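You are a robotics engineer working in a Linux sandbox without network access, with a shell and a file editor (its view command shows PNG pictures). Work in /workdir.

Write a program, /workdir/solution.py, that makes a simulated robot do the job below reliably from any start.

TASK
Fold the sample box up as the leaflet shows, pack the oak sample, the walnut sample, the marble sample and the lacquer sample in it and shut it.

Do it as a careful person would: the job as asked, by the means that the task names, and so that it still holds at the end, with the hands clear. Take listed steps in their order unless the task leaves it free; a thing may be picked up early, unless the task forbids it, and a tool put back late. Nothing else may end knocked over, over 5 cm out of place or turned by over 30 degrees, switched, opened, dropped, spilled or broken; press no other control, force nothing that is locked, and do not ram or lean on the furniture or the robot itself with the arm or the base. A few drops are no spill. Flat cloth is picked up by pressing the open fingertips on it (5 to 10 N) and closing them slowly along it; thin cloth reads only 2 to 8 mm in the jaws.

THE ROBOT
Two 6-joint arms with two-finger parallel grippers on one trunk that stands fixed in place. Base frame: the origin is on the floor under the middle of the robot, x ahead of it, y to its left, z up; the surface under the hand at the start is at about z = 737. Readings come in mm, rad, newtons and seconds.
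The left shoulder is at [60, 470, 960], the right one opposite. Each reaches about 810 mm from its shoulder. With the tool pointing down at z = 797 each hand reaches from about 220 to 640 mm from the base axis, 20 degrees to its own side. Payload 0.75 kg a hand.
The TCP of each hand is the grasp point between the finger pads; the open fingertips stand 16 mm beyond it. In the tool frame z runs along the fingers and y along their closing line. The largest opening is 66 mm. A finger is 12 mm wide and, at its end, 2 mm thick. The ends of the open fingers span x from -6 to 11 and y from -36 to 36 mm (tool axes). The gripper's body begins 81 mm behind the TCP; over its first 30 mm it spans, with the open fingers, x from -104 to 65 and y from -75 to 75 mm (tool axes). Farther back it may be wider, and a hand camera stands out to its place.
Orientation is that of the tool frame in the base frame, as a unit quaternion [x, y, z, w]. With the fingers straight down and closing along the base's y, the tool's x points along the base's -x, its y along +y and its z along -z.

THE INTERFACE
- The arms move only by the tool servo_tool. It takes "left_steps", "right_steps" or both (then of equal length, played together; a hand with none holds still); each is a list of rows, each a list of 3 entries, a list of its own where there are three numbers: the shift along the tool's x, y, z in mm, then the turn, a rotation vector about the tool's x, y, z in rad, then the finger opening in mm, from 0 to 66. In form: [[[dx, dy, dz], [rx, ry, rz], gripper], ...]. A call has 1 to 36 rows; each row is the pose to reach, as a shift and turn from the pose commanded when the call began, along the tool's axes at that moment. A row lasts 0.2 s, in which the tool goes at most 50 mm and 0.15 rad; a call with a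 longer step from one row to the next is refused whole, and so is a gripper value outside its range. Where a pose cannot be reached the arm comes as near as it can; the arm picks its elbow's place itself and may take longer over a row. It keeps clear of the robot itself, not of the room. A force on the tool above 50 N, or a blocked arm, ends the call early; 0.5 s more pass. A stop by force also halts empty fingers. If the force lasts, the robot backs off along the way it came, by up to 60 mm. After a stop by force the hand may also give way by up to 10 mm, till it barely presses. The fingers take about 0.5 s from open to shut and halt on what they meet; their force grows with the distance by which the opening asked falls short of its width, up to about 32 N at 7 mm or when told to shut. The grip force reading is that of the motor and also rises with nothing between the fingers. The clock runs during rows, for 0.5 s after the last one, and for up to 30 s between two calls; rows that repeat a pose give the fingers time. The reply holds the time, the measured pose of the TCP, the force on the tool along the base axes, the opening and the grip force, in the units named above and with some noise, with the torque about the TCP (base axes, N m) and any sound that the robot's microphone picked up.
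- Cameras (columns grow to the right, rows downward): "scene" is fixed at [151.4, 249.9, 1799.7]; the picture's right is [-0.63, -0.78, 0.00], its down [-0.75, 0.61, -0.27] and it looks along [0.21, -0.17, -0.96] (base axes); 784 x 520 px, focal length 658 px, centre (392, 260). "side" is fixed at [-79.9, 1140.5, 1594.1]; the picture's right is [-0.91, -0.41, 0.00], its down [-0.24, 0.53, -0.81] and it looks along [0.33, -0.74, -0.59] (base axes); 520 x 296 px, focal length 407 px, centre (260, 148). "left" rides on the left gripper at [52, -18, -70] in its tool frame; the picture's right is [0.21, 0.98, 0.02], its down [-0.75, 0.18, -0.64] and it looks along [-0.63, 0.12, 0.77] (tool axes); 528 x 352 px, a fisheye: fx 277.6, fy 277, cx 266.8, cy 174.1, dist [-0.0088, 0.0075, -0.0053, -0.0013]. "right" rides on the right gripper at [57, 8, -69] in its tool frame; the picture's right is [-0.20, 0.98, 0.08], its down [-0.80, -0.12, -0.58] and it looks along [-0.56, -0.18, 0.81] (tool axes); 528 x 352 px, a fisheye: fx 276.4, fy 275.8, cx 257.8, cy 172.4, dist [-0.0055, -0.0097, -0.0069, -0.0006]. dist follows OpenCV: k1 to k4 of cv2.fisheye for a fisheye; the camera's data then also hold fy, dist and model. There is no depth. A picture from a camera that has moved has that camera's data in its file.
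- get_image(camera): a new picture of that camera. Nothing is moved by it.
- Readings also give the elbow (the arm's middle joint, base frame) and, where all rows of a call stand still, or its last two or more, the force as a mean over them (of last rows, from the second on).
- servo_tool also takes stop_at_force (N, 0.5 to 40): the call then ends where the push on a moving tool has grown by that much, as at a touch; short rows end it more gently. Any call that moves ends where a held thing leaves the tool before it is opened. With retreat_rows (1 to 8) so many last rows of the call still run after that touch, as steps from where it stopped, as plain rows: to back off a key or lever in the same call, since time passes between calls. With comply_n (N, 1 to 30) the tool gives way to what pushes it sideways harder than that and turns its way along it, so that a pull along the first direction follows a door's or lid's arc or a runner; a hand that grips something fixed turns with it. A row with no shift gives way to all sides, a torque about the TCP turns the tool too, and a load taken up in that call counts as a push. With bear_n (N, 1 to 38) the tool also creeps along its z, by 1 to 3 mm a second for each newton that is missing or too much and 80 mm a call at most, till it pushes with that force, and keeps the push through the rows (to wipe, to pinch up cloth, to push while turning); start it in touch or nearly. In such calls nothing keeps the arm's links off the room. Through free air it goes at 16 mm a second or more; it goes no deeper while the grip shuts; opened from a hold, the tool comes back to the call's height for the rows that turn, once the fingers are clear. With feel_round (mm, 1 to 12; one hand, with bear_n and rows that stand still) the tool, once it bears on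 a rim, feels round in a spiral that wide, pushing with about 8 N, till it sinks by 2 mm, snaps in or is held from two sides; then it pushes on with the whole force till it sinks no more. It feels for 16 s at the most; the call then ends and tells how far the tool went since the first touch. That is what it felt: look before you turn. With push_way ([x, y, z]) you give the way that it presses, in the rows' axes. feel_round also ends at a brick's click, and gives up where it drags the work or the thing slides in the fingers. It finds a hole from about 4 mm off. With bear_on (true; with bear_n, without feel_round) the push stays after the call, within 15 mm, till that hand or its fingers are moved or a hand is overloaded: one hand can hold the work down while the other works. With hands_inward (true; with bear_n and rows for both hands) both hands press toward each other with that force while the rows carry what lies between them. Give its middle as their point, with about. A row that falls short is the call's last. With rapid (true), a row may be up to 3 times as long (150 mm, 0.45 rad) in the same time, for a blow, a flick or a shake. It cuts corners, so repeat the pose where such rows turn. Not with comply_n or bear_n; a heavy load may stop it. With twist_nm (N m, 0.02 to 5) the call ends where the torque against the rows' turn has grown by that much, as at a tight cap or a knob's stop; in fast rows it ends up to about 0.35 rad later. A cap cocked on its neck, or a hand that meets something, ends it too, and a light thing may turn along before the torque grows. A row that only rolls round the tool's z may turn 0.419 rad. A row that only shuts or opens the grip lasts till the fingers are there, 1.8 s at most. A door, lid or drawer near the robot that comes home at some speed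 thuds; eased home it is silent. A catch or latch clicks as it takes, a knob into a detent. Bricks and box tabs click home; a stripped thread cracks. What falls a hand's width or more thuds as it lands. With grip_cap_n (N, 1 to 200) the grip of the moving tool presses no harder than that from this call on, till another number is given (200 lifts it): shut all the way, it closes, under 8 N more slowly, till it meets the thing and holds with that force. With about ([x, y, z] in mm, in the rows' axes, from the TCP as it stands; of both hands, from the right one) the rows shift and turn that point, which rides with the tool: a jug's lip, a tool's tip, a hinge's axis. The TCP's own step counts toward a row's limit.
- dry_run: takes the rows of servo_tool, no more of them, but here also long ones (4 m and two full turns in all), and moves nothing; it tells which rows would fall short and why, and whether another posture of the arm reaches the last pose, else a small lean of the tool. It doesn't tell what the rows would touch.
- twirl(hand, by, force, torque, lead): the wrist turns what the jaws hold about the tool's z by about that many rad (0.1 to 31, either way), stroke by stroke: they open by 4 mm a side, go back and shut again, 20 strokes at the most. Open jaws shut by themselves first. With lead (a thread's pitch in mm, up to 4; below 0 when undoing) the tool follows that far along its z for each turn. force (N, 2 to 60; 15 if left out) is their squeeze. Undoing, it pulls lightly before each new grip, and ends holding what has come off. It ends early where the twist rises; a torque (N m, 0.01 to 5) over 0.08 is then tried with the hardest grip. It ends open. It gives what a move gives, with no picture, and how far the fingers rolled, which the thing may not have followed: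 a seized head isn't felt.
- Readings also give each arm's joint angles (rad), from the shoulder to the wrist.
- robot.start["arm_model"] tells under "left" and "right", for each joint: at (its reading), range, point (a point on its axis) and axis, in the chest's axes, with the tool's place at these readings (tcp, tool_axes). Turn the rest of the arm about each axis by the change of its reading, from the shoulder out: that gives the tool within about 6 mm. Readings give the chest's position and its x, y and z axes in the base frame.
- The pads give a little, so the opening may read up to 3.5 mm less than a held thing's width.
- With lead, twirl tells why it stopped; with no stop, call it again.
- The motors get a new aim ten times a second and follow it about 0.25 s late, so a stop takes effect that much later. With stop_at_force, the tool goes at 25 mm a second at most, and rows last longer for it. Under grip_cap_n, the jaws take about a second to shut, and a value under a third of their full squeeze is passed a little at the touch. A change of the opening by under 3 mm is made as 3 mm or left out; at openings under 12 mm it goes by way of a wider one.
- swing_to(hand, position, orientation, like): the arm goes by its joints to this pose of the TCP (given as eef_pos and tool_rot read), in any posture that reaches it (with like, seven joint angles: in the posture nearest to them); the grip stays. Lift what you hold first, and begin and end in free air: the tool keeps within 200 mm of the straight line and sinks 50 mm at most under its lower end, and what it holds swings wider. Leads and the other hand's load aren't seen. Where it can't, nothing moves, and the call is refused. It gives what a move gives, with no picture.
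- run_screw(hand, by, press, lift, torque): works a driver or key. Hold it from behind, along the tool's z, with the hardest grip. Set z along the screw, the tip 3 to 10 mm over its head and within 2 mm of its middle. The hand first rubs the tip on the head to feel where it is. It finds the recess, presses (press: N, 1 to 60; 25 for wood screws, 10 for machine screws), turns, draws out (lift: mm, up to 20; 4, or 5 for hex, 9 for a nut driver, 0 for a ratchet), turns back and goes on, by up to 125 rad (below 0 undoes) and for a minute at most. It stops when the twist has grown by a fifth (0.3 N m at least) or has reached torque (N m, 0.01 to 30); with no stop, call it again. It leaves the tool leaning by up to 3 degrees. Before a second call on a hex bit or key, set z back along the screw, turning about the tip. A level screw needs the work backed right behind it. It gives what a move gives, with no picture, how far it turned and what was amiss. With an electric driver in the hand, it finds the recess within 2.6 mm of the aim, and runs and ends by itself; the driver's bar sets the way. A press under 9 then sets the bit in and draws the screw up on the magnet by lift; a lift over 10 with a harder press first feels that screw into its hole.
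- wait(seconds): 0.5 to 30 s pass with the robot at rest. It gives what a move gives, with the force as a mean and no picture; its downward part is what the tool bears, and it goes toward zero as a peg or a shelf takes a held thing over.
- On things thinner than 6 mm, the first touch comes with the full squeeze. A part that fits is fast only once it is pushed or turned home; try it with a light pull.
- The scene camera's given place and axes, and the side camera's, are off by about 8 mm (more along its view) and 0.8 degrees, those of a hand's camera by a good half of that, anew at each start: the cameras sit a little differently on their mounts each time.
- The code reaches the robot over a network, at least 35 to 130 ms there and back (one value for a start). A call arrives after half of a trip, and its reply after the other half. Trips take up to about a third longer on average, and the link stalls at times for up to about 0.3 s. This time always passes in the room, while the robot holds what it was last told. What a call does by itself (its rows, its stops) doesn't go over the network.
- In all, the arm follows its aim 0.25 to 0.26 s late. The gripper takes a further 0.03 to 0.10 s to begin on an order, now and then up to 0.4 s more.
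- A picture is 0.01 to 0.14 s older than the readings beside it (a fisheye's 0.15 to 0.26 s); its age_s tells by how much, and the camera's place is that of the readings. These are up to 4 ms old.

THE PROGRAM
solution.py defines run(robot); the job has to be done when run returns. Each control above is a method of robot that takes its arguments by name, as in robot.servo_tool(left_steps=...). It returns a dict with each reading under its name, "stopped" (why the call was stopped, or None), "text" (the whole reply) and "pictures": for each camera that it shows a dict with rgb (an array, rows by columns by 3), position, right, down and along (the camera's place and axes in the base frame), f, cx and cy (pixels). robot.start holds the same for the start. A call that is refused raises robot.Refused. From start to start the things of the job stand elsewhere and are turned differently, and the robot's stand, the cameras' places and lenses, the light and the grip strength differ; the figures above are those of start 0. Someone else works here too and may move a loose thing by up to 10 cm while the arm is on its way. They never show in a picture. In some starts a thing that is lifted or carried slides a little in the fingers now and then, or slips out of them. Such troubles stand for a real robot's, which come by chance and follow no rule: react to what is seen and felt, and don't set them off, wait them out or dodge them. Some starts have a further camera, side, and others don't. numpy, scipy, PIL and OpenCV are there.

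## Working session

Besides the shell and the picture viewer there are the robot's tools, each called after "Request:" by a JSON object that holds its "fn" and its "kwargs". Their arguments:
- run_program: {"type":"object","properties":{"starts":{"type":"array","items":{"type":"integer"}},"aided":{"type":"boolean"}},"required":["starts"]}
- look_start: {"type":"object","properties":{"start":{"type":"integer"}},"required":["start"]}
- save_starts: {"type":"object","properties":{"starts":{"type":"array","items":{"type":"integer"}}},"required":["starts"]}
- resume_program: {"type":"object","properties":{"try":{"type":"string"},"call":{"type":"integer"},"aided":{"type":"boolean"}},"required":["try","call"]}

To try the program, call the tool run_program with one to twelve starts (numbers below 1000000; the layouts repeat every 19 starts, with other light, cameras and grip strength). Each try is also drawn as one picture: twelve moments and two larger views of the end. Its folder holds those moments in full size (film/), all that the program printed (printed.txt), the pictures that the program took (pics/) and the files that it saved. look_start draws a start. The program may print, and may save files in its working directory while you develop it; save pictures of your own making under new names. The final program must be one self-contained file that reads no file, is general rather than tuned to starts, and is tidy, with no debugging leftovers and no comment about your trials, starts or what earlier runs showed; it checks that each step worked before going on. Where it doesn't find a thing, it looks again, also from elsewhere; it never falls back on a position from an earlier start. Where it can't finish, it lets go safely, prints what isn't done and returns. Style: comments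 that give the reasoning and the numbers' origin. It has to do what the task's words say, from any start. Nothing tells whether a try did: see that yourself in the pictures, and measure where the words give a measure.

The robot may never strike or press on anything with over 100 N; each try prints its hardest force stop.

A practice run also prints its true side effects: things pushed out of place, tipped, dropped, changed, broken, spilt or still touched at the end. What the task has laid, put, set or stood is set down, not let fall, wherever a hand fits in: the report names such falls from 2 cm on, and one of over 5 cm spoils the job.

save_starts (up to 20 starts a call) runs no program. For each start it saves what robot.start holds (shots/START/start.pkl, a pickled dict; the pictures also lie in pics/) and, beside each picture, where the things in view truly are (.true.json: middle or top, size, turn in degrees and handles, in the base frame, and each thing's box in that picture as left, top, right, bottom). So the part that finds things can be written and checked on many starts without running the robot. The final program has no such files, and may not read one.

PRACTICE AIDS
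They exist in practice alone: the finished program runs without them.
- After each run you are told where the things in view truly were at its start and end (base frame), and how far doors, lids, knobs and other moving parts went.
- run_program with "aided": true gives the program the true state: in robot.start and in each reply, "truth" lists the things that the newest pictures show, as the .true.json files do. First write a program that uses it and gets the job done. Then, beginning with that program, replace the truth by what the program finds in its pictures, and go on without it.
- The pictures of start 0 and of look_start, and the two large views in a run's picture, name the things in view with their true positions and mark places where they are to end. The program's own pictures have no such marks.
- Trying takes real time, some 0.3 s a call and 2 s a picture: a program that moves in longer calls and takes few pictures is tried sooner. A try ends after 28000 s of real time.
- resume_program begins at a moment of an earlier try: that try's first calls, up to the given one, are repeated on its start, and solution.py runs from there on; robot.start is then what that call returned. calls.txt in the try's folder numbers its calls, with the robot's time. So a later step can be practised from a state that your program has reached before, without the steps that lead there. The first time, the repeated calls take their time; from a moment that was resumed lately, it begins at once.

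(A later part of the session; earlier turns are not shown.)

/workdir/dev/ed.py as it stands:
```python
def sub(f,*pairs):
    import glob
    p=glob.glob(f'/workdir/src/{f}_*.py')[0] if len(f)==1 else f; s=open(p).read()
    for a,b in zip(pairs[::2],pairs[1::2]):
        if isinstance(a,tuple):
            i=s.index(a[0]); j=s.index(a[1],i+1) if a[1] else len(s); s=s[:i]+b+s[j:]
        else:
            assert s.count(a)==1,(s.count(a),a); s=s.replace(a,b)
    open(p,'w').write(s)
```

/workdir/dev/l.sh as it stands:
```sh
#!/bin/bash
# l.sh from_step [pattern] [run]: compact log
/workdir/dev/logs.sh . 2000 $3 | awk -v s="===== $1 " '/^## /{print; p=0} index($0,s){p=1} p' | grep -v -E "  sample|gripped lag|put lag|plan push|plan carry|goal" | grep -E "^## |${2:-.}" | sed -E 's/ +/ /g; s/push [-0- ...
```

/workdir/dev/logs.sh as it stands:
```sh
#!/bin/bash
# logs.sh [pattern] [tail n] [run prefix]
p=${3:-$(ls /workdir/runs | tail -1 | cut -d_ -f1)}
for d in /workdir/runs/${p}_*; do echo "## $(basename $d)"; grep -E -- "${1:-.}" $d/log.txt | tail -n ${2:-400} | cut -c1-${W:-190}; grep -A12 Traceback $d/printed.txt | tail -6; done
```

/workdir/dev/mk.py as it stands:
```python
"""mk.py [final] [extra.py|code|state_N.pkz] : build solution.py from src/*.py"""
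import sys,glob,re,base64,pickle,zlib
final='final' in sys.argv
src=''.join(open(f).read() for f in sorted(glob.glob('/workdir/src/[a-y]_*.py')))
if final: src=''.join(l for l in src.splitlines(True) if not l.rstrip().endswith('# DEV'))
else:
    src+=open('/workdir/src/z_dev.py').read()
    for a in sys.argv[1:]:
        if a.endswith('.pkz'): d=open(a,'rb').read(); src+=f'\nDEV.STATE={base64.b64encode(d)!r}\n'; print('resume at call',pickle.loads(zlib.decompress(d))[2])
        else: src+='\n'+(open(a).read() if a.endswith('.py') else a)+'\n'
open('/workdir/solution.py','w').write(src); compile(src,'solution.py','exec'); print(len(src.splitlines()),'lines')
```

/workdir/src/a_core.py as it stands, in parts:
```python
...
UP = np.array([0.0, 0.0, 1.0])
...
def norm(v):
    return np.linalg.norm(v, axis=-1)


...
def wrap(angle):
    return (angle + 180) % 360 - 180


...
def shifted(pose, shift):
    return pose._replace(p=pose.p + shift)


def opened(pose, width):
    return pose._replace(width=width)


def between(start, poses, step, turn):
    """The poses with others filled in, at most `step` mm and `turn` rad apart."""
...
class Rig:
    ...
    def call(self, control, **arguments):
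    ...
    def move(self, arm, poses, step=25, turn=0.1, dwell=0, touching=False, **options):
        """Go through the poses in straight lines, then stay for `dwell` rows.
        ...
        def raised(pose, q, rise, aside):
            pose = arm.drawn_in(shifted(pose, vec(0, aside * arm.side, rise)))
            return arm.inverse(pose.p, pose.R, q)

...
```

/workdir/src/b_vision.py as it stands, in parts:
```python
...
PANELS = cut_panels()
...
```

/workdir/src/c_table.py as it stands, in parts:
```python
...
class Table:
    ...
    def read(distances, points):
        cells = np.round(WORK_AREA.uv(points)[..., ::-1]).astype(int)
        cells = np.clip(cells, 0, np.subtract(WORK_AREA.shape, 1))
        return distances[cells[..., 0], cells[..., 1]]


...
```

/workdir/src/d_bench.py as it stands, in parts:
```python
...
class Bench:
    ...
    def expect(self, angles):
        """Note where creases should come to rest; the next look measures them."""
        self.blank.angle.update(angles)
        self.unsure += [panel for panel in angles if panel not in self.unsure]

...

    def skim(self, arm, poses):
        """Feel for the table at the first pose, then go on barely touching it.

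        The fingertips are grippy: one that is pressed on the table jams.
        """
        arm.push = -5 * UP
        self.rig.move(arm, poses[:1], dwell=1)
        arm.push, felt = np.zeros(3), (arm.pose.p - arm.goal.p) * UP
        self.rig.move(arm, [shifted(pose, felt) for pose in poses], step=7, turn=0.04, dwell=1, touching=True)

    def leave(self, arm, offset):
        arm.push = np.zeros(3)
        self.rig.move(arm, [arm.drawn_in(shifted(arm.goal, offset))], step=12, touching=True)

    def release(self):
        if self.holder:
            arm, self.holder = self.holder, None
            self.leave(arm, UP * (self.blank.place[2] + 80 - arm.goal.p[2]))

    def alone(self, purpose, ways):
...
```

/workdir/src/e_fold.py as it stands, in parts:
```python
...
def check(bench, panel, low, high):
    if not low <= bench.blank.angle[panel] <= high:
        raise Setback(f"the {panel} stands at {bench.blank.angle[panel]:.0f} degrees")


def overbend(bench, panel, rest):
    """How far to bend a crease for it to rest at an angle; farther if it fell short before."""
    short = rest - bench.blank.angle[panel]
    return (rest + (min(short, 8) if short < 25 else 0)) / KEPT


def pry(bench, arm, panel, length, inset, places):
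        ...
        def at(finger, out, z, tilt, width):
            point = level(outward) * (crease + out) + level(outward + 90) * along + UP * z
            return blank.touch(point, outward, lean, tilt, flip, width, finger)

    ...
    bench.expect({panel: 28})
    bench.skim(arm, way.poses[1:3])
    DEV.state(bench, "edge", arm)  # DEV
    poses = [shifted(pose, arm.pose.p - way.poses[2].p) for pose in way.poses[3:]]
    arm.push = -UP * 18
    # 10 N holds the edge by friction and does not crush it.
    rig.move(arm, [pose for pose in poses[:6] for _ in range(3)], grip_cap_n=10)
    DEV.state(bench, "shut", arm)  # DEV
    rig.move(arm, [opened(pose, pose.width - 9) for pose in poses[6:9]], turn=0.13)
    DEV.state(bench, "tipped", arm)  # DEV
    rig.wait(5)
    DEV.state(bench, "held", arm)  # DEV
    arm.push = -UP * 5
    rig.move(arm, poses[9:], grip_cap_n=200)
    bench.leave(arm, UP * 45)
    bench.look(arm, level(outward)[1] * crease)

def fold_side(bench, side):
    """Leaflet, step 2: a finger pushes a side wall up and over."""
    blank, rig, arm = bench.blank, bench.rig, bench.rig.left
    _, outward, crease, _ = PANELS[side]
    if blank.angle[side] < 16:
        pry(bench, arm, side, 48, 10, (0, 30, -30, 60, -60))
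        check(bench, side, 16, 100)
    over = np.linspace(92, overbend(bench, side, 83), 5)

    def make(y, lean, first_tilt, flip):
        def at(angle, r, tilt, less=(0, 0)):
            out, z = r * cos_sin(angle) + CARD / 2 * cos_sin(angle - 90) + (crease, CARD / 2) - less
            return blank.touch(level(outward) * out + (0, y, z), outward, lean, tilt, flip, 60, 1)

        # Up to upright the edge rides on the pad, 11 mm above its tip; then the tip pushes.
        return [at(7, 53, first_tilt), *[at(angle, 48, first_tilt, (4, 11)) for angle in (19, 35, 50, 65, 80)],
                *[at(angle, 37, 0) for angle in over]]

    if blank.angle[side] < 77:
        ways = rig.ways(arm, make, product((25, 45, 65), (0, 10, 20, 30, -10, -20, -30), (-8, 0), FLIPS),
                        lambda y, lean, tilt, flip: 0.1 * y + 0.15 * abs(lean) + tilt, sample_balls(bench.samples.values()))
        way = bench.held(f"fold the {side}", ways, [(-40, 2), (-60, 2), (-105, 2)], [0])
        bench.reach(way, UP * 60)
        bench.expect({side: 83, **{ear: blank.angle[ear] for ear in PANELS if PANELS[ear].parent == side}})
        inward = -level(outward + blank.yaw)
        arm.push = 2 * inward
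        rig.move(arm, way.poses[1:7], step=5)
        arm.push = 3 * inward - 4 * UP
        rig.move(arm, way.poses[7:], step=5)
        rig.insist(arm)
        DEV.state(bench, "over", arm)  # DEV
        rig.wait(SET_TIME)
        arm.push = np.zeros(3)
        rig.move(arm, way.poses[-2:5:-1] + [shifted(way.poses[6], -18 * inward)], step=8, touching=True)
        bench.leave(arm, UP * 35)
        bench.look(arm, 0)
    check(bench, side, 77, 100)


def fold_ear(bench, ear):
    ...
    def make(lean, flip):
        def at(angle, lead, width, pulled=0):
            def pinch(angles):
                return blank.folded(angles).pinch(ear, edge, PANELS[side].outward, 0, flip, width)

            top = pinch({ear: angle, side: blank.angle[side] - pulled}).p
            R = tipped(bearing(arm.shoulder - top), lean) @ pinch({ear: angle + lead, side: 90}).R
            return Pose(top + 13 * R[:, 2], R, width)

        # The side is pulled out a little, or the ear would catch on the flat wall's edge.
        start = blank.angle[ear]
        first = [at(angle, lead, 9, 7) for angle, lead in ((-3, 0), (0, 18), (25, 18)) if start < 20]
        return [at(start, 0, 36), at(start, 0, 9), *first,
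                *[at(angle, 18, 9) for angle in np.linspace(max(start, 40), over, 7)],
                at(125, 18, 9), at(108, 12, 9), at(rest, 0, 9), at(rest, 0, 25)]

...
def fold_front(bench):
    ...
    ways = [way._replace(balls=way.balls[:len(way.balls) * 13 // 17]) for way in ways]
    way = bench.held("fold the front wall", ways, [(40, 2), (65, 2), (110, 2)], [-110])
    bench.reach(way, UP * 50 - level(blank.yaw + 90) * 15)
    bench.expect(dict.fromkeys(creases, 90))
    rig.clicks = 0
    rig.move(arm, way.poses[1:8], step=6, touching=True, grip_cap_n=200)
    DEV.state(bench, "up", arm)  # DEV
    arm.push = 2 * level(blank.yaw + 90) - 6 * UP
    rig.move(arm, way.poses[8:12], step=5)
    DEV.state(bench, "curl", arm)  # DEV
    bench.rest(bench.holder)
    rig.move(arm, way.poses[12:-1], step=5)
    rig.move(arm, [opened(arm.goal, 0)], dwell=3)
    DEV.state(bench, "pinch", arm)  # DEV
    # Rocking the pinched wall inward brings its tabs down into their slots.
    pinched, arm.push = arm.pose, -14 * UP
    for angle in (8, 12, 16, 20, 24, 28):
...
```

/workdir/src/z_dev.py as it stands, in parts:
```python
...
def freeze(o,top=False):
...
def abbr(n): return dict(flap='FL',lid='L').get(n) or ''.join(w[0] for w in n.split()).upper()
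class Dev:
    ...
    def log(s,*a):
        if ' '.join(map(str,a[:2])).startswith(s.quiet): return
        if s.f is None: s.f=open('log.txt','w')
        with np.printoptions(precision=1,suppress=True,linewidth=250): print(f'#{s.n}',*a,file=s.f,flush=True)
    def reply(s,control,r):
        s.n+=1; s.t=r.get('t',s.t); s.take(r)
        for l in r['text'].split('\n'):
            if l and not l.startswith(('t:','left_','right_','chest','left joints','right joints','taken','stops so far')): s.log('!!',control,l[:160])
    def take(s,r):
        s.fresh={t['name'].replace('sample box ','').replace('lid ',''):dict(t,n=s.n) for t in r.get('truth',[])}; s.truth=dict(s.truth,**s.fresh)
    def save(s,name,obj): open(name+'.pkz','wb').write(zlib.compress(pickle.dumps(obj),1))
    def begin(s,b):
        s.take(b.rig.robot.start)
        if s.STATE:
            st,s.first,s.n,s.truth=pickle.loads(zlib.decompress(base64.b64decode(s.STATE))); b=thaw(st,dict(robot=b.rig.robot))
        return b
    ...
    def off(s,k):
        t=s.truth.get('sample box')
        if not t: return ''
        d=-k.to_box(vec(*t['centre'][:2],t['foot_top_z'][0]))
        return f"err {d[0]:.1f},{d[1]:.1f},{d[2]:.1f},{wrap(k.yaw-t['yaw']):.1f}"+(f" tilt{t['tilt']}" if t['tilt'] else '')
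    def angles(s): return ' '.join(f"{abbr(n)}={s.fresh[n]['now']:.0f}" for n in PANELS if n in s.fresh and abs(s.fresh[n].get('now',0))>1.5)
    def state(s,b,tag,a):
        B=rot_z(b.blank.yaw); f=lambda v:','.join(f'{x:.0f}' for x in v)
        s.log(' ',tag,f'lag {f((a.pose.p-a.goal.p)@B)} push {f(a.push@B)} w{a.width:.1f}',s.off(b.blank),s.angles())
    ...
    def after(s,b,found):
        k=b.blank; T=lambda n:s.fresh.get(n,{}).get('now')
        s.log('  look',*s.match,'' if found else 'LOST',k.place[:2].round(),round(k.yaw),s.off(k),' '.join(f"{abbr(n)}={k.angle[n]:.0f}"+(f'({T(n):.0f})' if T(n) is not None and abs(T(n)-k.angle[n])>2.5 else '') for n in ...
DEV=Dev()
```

```bash
cd /workdir && cat > tmp/e1.py <<'EOF'
exec(open('/workdir/dev/ed.py').read())
sub('d',('    def skim(self','    def leave(self'),'''    def skim(self, arm, poses):
        """Feel for the table at the first pose, then go on just above it.

        The fingertips are grippy, so one that drags on the table jams and has to be raised.
        """
        arm.push = -5 * UP
        self.rig.move(arm, poses[:1], dwell=1)
        arm.push, height = np.zeros(3), arm.pose.p[2] - arm.goal.p[2] + 0.6
        trim, poses = 0.5, between(arm.goal, poses, 30, 0.1)
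        for pose in poses + poses[-1:] * 3:
            self.rig.move(arm, [shifted(pose, UP * (height + trim))], step=7, turn=0.04, touching=True)
            lag = arm.pose.p - pose.p
            if norm(lag[:2]) > 4:
                height += 0.7
            elif pose is poses[-1]:
                break
            trim -= 0.6 * (lag[2] - height)

''')
sub('e','''[opened(pose, pose.width - 9) for pose in poses[6:9]]''','''[opened(pose, span - less) for pose, less in zip(poses[6:9], (6.2, 9.3, 9.3))]''',
'overbend(bench, side, 83)','overbend(bench, side, 91)','bench.expect({side: 83,','bench.expect({side: 87,',
'if blank.angle[side] < 77:','if blank.angle[side] < 82:','check(bench, side, 77, 100)','check(bench, side, 82, 100)',
'at(angle, lead, 9, 7)','at(angle, lead, 9, DEV.pull)',
'at(125, 18, 9), at(108, 12, 9), at(rest, 0, 9), at(rest, 0, 25)]','at(125, 18, 9), at(115, 12, 9), at(108, 5, 16), at(100, 0, 28)]')
sub('z','''    def angles(s): return ' '.join(f"{abbr(n)}={s.fresh[n]['now']:.0f}" for n in PANELS if n in s.fresh and abs(s.fresh[n].get('now',0))>1.5)''',
'''    said={}; pull=0
    def angles(s,k=None):
        out=[]
        for n in PANELS:
            t=s.fresh.get(n,{}).get('now')
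            if t is None: continue
            bad=k and abs(k.angle[n]-t)>3.5
            if abs(t-s.said.get(n,0))>1.9 or bad: s.said[n]=t; out.append(f"{abbr(n)}={t:.0f}"+(f"(est {k.angle[n]:.0f})" if bad else ''))
        return ' '.join(out)''',
('        k=b.blank; T=lambda n','DEV=Dev()'),'''        k=b.blank; est=' '.join(f"{abbr(n)}={k.angle[n]:.0f}" for n in PANELS if abs(k.angle[n]-s.said.get(n,0))>1.9)
        s.log('  look',*s.match,'' if found else 'LOST',k.place[:2].round(),round(k.yaw),s.off(k),s.angles(k) if s.truth else est)
        if not s.truth: s.said.update(k.angle)
''',
'''        return f"err {d[0]:.1f},{d[1]:.1f},{d[2]:.1f},{wrap(k.yaw-t['yaw']):.1f}"+''','''        return f"err {d[0]:.0f},{d[1]:.0f},{d[2]:.0f},{wrap(k.yaw-t['yaw']):.0f}".replace('-0','0')+''',
'''f=lambda v:','.join(f'{x:.0f}' for x in v)''','''f=lambda v:','.join(str(round(x)) for x in v)''')
EOF
python3 tmp/e1.py; python3 dev/mk.py runs/058_start14/state_2.pkz "DEV.cheat=True;DEV.patience=3"
```

```text
resume at call 148
2114 lines
```

Request:
{"fn": "resume_program", "kwargs": {"try": "058_start14", "call": 148, "aided": true}}

```text
start 14: the program ran to its end; ended at 604 s after 118 calls; force stops 1, the hardest at 50 N; side effects: none; picture: runs/059_start14/film.png
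truly, at the start (base frame, mm): sample box middle [399.0, 244.0, 738.0], turned 7.0 degrees; oak sample middle [419.0, -22.0, 746.0], turned 65.0 degrees; sample box inside top [399.0, 246.0, 740.0], turned 7.0 degrees; walnut sample middle [294.0, -173.0, 746.0], turned -64.0 degrees; marble sample middle [284.0, -68.0, 746.0], turned 9.0 degrees; lacquer sample middle [429.0, -147.0, 746.0], turned 75.0 degrees; sample box front wall middle [413.0, 134.0, 738.0], turned to -0.0 degrees (shut 90.0, open 0.0); sample box wall top middle [417.0, 107.0, 738.0], turned to -0.0 degrees (shut 90.0, open 0.0); sample box left front ear middle [299.0, 118.0, 738.0], turned to -0.0 degrees (shut 90.0, open 0.0); sample box inner wall middle [420.0, 80.0, 738.0], turned to 0.0 degrees (shut 90.0, open 0.0); sample box left side middle [285.0, 229.0, 738.0], turned to 0.0 degrees (shut 90.0, open 0.0); sample box right front ear middle [528.0, 147.0, 738.0], turned to -0.0 degrees (shut 90.0, open 0.0); sample box right side middle [514.0, 259.0, 738.0], turned to 0.0 degrees (shut 90.0, open 0.0); sample box back wall middle [385.0, 354.0, 738.0], turned to -0.0 degrees (shut 90.0, open 0.0); sample box left back ear middle [271.0, 339.0, 738.0], turned to 0.0 degrees (shut 90.0, open 0.0); sample box right back ear middle [500.0, 368.0, 738.0], turned to 0.0 degrees (shut 90.0, open 0.0)
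truly, at the end (base frame, mm): sample box middle [404.0, 68.0, 738.0], turned 0.0 degrees; oak sample middle [600.0, -298.0, 746.0], turned 109.0 degrees; sample box inside top [404.0, 69.0, 740.0], turned 0.0 degrees; walnut sample middle [267.0, -282.0, 746.0], turned -48.0 degrees; marble sample middle [570.0, -218.0, 746.0], turned -63.0 degrees; lacquer sample middle [497.0, -280.0, 746.0], turned 112.0 degrees; sample box left lid wing middle [299.0, 287.0, 738.0], turned to 0.0 degrees (shut 90.0, open 0.0); sample box lid flap middle [405.0, 385.0, 738.0], turned to -0.0 degrees (shut 90.0, open 0.0); sample box lid middle [405.0, 284.0, 738.0], turned to 0.0 degrees (shut 90.0, open 0.0); sample box left back ear middle [297.0, 171.0, 764.0], turned to -42.4 degrees (shut 90.0, open 0.0); sample box back wall middle [405.0, 178.0, 738.0], turned to -0.0 degrees (shut 90.0, open 0.0); sample box right lid wing middle [511.0, 287.0, 738.0], turned to 0.0 degrees (shut 90.0, open 0.0); sample box left side middle [315.0, 68.0, 762.0], turned to 95.5 degrees (shut 90.0, open 0.0); sample box inner wall middle [404.0, -97.0, 738.0], turned to -0.0 degrees (shut 90.0, open 0.0); sample box right back ear middle [520.0, 178.0, 738.0], turned to 0.1 degrees (shut 90.0, open 0.0); sample box left front ear middle [295.0, -37.0, 764.0], turned to -41.7 degrees (shut 90.0, open 0.0)
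truly, parts that move: sample box front wall turns from 90 (shut) to 0 (open) degrees: -0 at the start, -0 to 0.1 on the way, 0.1 at the end; sample box wall top turns from 90 (shut) to 0 (open) degrees: -0 at the start, -0.1 to -0 on the way, -0.1 at the end; sample box left front ear turns from 90 (shut) to 0 (open) degrees: -0 at the start, -73.2 to -0 on the way, -41.7 at the end; sample box inner wall turns from 90 (shut) to 0 (open) degrees: 0 at the start, 0 to 0 on the way, -0 at the end; sample box left side turns from 90 (shut) to 0 (open) degrees: 0 at the start, -0.1 to 159.4 on the way, 95.5 at the end; sample box right front ear turns from 90 (shut) to 0 (open) degrees: -0 at the start, -0 to 0.3 on the way, 0.3 at the end; sample box right side turns from 90 (shut) to 0 (open) degrees: 0 at the start, -0.1 to 0.1 on the way, 0.1 at the end; sample box back wall turns from 90 (shut) to 0 (open) degrees: -0 at the start, -0.1 to -0 on the way, -0 at the end
Could not fold the left side: the left side stands at 155 degrees.
```

```bash
cd /workdir && dev/l.sh 2 "=|SETB|!!|edge|pushed" | grep -v "=====" | cut -c1-110
```

```text
## 059_start14
#156 edge lag 0,0,0 w61.0 err -3,0,1,-1 
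#157 shut lag -1,1,-1 w57.0 err -4,0,1,-1 LS=2
#158 tipped lag -1,0,1 w52.2 err -4,0,1,-1 LS=53
#165 look 267 270 [412,69] 2 err 1,0,1,0 LS=27
#181 over lag -5,0,7 w63.0 err 1,0,0,0 LS=130
#188 look 190 203 [415,68] 1 err 2,0,0,0 LS=79
#188 SETBACK the left side stands at 79 degrees
#211 !! servo_tool stopped in row 12 (left hand): the force on the tool passed its limit at 50 N (the readings
#211 SETBACK the left arm was stopped: stopped in row 12 (left hand): the force on the tool passed its limit a
#231 pushed [138,102] to [405. 69.] -0 lag 2,0,1 w66 err 18,1,0,-2 
#256 over lag 1,0,3 w60.8 err 2,0,0,0 LS=159 LFE=-68 LBE=-69
#263 look 272 295 [406,67] 0 err 2,-1,0,0 LS=155 LFE=-63 LBE=-63
#263 SETBACK the left side stands at 155 degrees
```

```bash
cd /workdir && cat > tmp/e1.py <<'EOF'
exec(open('/workdir/dev/ed.py').read())
sub('e','over = np.linspace(92, overbend(bench, side, 91), 5)','over = np.linspace(92, 140, 5)  # any farther, and its ears wedge on the flat walls','bench.expect({side: 87,','bench.expect({side: 81,',
'if blank.angle[side] < 82:','if blank.angle[side] < 77:','check(bench, side, 82, 100)','check(bench, side, 77, 100)')
sub('z','    def begin(s,b):','''    def slow(s,b,arm,poses,cams=(),**k):
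        for i,p in enumerate(poses):
            b.rig.move(arm,[p],**k); s.state(b,f'{i} F{np.round(s.force[arm.name]).astype(int)}',arm)
            for c in cams: b.rig.call('get_image',camera=c)
    def mark(s,b,i,name): s.save(name,(freeze(b),i,s.n,s.truth))
    force={}
    def begin(s,b):''','''s.n+=1; s.t=r.get('t',s.t); s.take(r)''','''s.n+=1; s.t=r.get('t',s.t); s.take(r); s.force={k:r.get(k+'_force',s.force.get(k)) for k in('left','right')}''')
sub('e','    rig.move(arm, way.poses[8:12], step=5)','    DEV.slow(bench, arm, way.poses[8:12], ("left",), step=5)',
'''[-110])
''','''[-110])
    DEV.mark(bench, 8, "front")  # DEV
''')
EOF
python3 tmp/e1.py; python3 dev/mk.py runs/058_start4/state_8.pkz "DEV.cheat=True;DEV.patience=1;DEV.last=8"
```

```text
resume at call 325
2121 lines
```

Request:
{"fn": "resume_program", "kwargs": {"try": "058_start4", "call": 325, "aided": true}}

```text
start 4: the program ran to its end; ended at 940 s after 57 calls; force stops 0; side effects: none; picture: runs/060_start4/film.png
truly, at the start (base frame, mm): sample box middle [411.0, 119.0, 733.0], turned 6.0 degrees; oak sample middle [558.0, -128.0, 740.0], turned 19.0 degrees; sample box inside top [411.0, 120.0, 734.0], turned 6.0 degrees; walnut sample middle [422.0, -217.0, 740.0], turned -43.0 degrees; marble sample middle [517.0, -280.0, 740.0], turned -156.0 degrees; lacquer sample middle [331.0, -157.0, 740.0], turned 121.0 degrees; sample box left front ear middle [309.0, -6.0, 733.0], turned to -0.0 degrees (shut 90.0, open 0.0); sample box left side middle [296.0, 105.0, 733.0], turned to 0.0 degrees (shut 90.0, open 0.0); sample box front wall middle [424.0, 8.0, 733.0], turned to -0.0 degrees (shut 90.0, open 0.0); sample box wall top middle [427.0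, -19.0, 733.0], turned to -0.0 degrees (shut 90.0, open 0.0); sample box inner wall middle [430.0, -45.0, 733.0], turned to 0.0 degrees (shut 90.0, open 0.0); sample box left back ear middle [284.0, 215.0, 733.0], turned to 0.0 degrees (shut 90.0, open 0.0); sample box back wall middle [399.0, 229.0, 733.0], turned to -0.0 degrees (shut 90.0, open 0.0); sample box right front ear middle [539.0, 20.0, 733.0], turned to -0.0 degrees (shut 90.0, open 0.0); sample box right side middle [526.0, 132.0, 733.0], turned to 0.0 degrees (shut 90.0, open 0.0); sample box left lid wing middle [281.0, 325.0, 733.0], turned to 0.0 degrees (shut 90.0, open 0.0)
truly, at the end (base frame, mm): sample box middle [401.0, 29.0, 733.0], turned 3.0 degrees; oak sample middle [571.0, -210.0, 740.0], turned -63.0 degrees; sample box inside top [401.0, 31.0, 734.0], turned 3.0 degrees; walnut sample middle [289.0, -289.0, 740.0], turned -51.0 degrees; marble sample middle [517.0, -280.0, 740.0], turned -156.0 degrees; lacquer sample middle [318.0, -391.0, 740.0], turned 107.0 degrees; sample box lid flap middle [387.0, 346.0, 733.0], turned to 0.0 degrees (shut 90.0, open 0.0); sample box left lid wing middle [286.0, 244.0, 733.0], turned to 0.0 degrees (shut 90.0, open 0.0); sample box lid middle [392.0, 245.0, 733.0], turned to 0.0 degrees (shut 90.0, open 0.0); sample box right lid wing middle [497.0, 253.0, 733.0], turned to 0.0 degrees (shut 90.0, open 0.0); sample box left back ear middle [329.0, 108.0, 760.0], turned to 92.8 degrees (shut 90.0, open 0.0); sample box back wall middle [396.0, 140.0, 733.0], turned to -0.0 degrees (shut 90.0, open 0.0); sample box inner wall middle [406.0, -78.0, 800.0], turned to 40.5 degrees (shut 90.0, open 0.0); sample box wall top middle [406.0, -86.0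, 775.0], turned to 18.0 degrees (shut 90.0, open 0.0); sample box right back ear middle [466.0, 114.0, 761.0], turned to 93.8 degrees (shut 90.0, open 0.0); sample box left front ear middle [339.0, -59.0, 761.0], turned to 85.2 degrees (shut 90.0, open 0.0)
truly, parts that move: sample box left front ear turns from 90 (shut) to 0 (open) degrees: -0 at the start, -3.8 to 142.8 on the way, 85.2 at the end; sample box left side turns from 90 (shut) to 0 (open) degrees: 0 at the start, 0 to 136.3 on the way, 81.5 at the end; sample box front wall turns from 90 (shut) to 0 (open) degrees: -0 at the start, -0.1 to 96.5 on the way, 54 at the end; sample box wall top turns from 90 (shut) to 0 (open) degrees: -0 at the start, -0 to 32.5 on the way, 18 at the end; sample box inner wall turns from 90 (shut) to 0 (open) degrees: 0 at the start, 0 to 71.9 on the way, 40.5 at the end; sample box left back ear turns from 90 (shut) to 0 (open) degrees: 0 at the start, -3.8 to 156.4 on the way, 92.8 at the end; sample box back wall turns from 90 (shut) to 0 (open) degrees: -0 at the start, -0 to 1.5 on the way, -0 at the end; sample box right front ear turns from 90 (shut) to 0 (open) degrees: -0 at the start, -1.4 to 146.7 on the way, 87.5 at the end
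Could not fold and lock the front wall: the box does not lie as expected.
```

```bash
cd /workdir && dev/l.sh 8 "=|SETB|!!|edge|pushed" | cut -c1-130; d=$(ls -d runs/* | tail -1); ls $d/pics/*left.png | tail -5
```

```text
## 060_start4
#325 ===== 8 fold and lock the front wall t=0
#335 edge lag 2,1,1 w66 err 0,-5,2,0 RS=77 LS=76 RFE=88 LFE=85 RBE=94 LBE=93
#337 tipped lag 1,0,-1 w54.8 err -1,-7,2,0 WT=19 IW=35
#338 held lag 1,0,-1 w54.2 err -1,-7,2,0 WT=16 IW=39
#344 look 261 320 [395,-28] 3 err -1,1,2,0 WT=5(est 0) IW=17(est 22)
#357 up lag 1,0,2 w61.5 err -2,0,2,0 tilt1 FW=91 WT=14 IW=30 RFE=93 LFE=93
#358 0 F[-5 -8 7] lag 0,-2,-1 w61.5 err -2,0,2,0 FW=95 WT=24 IW=43 RFE=117 LFE=115
#360 1 F[-14 -22 23] lag 2,0,10 w61.2 err -2,0,2,0 WT=30 IW=47 RFE=126 LFE=118
#362 2 F[-12 -18 14] lag 3,2,15 w51.8 err -2,0,2,0 RFE=123
#364 3 F[-19 -23 29] lag 4,5,22 w45.5 err -3,-1,2,0 IW=52
#369 pinch lag 6,23,36 w30.8 err -6,-8,2,0 FW=93 WT=23 IW=72 RS=83 LS=83 LFE=120
#370 rock 8 lag 1,5,6 w0.0 err -7,-13,2,0 FW=91 WT=32 IW=66 RFE=117 LFE=116
#373 rock 20 lag 1,7,12 w0.0 err -7,-13,2,0 RS=85 LS=85
#381 look 116 454 LOST [402,-4] 3 err -1,-33,2,0 FW=54 WT=18 IW=40 RS=81 LS=82 RFE=88 LFE=85
#381 SETBACK the box does not lie as expected
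runs/060_start4/pics/410_left.png
runs/060_start4/pics/412_left.png
runs/060_start4/pics/414_left.png
runs/060_start4/pics/416_left.png
```

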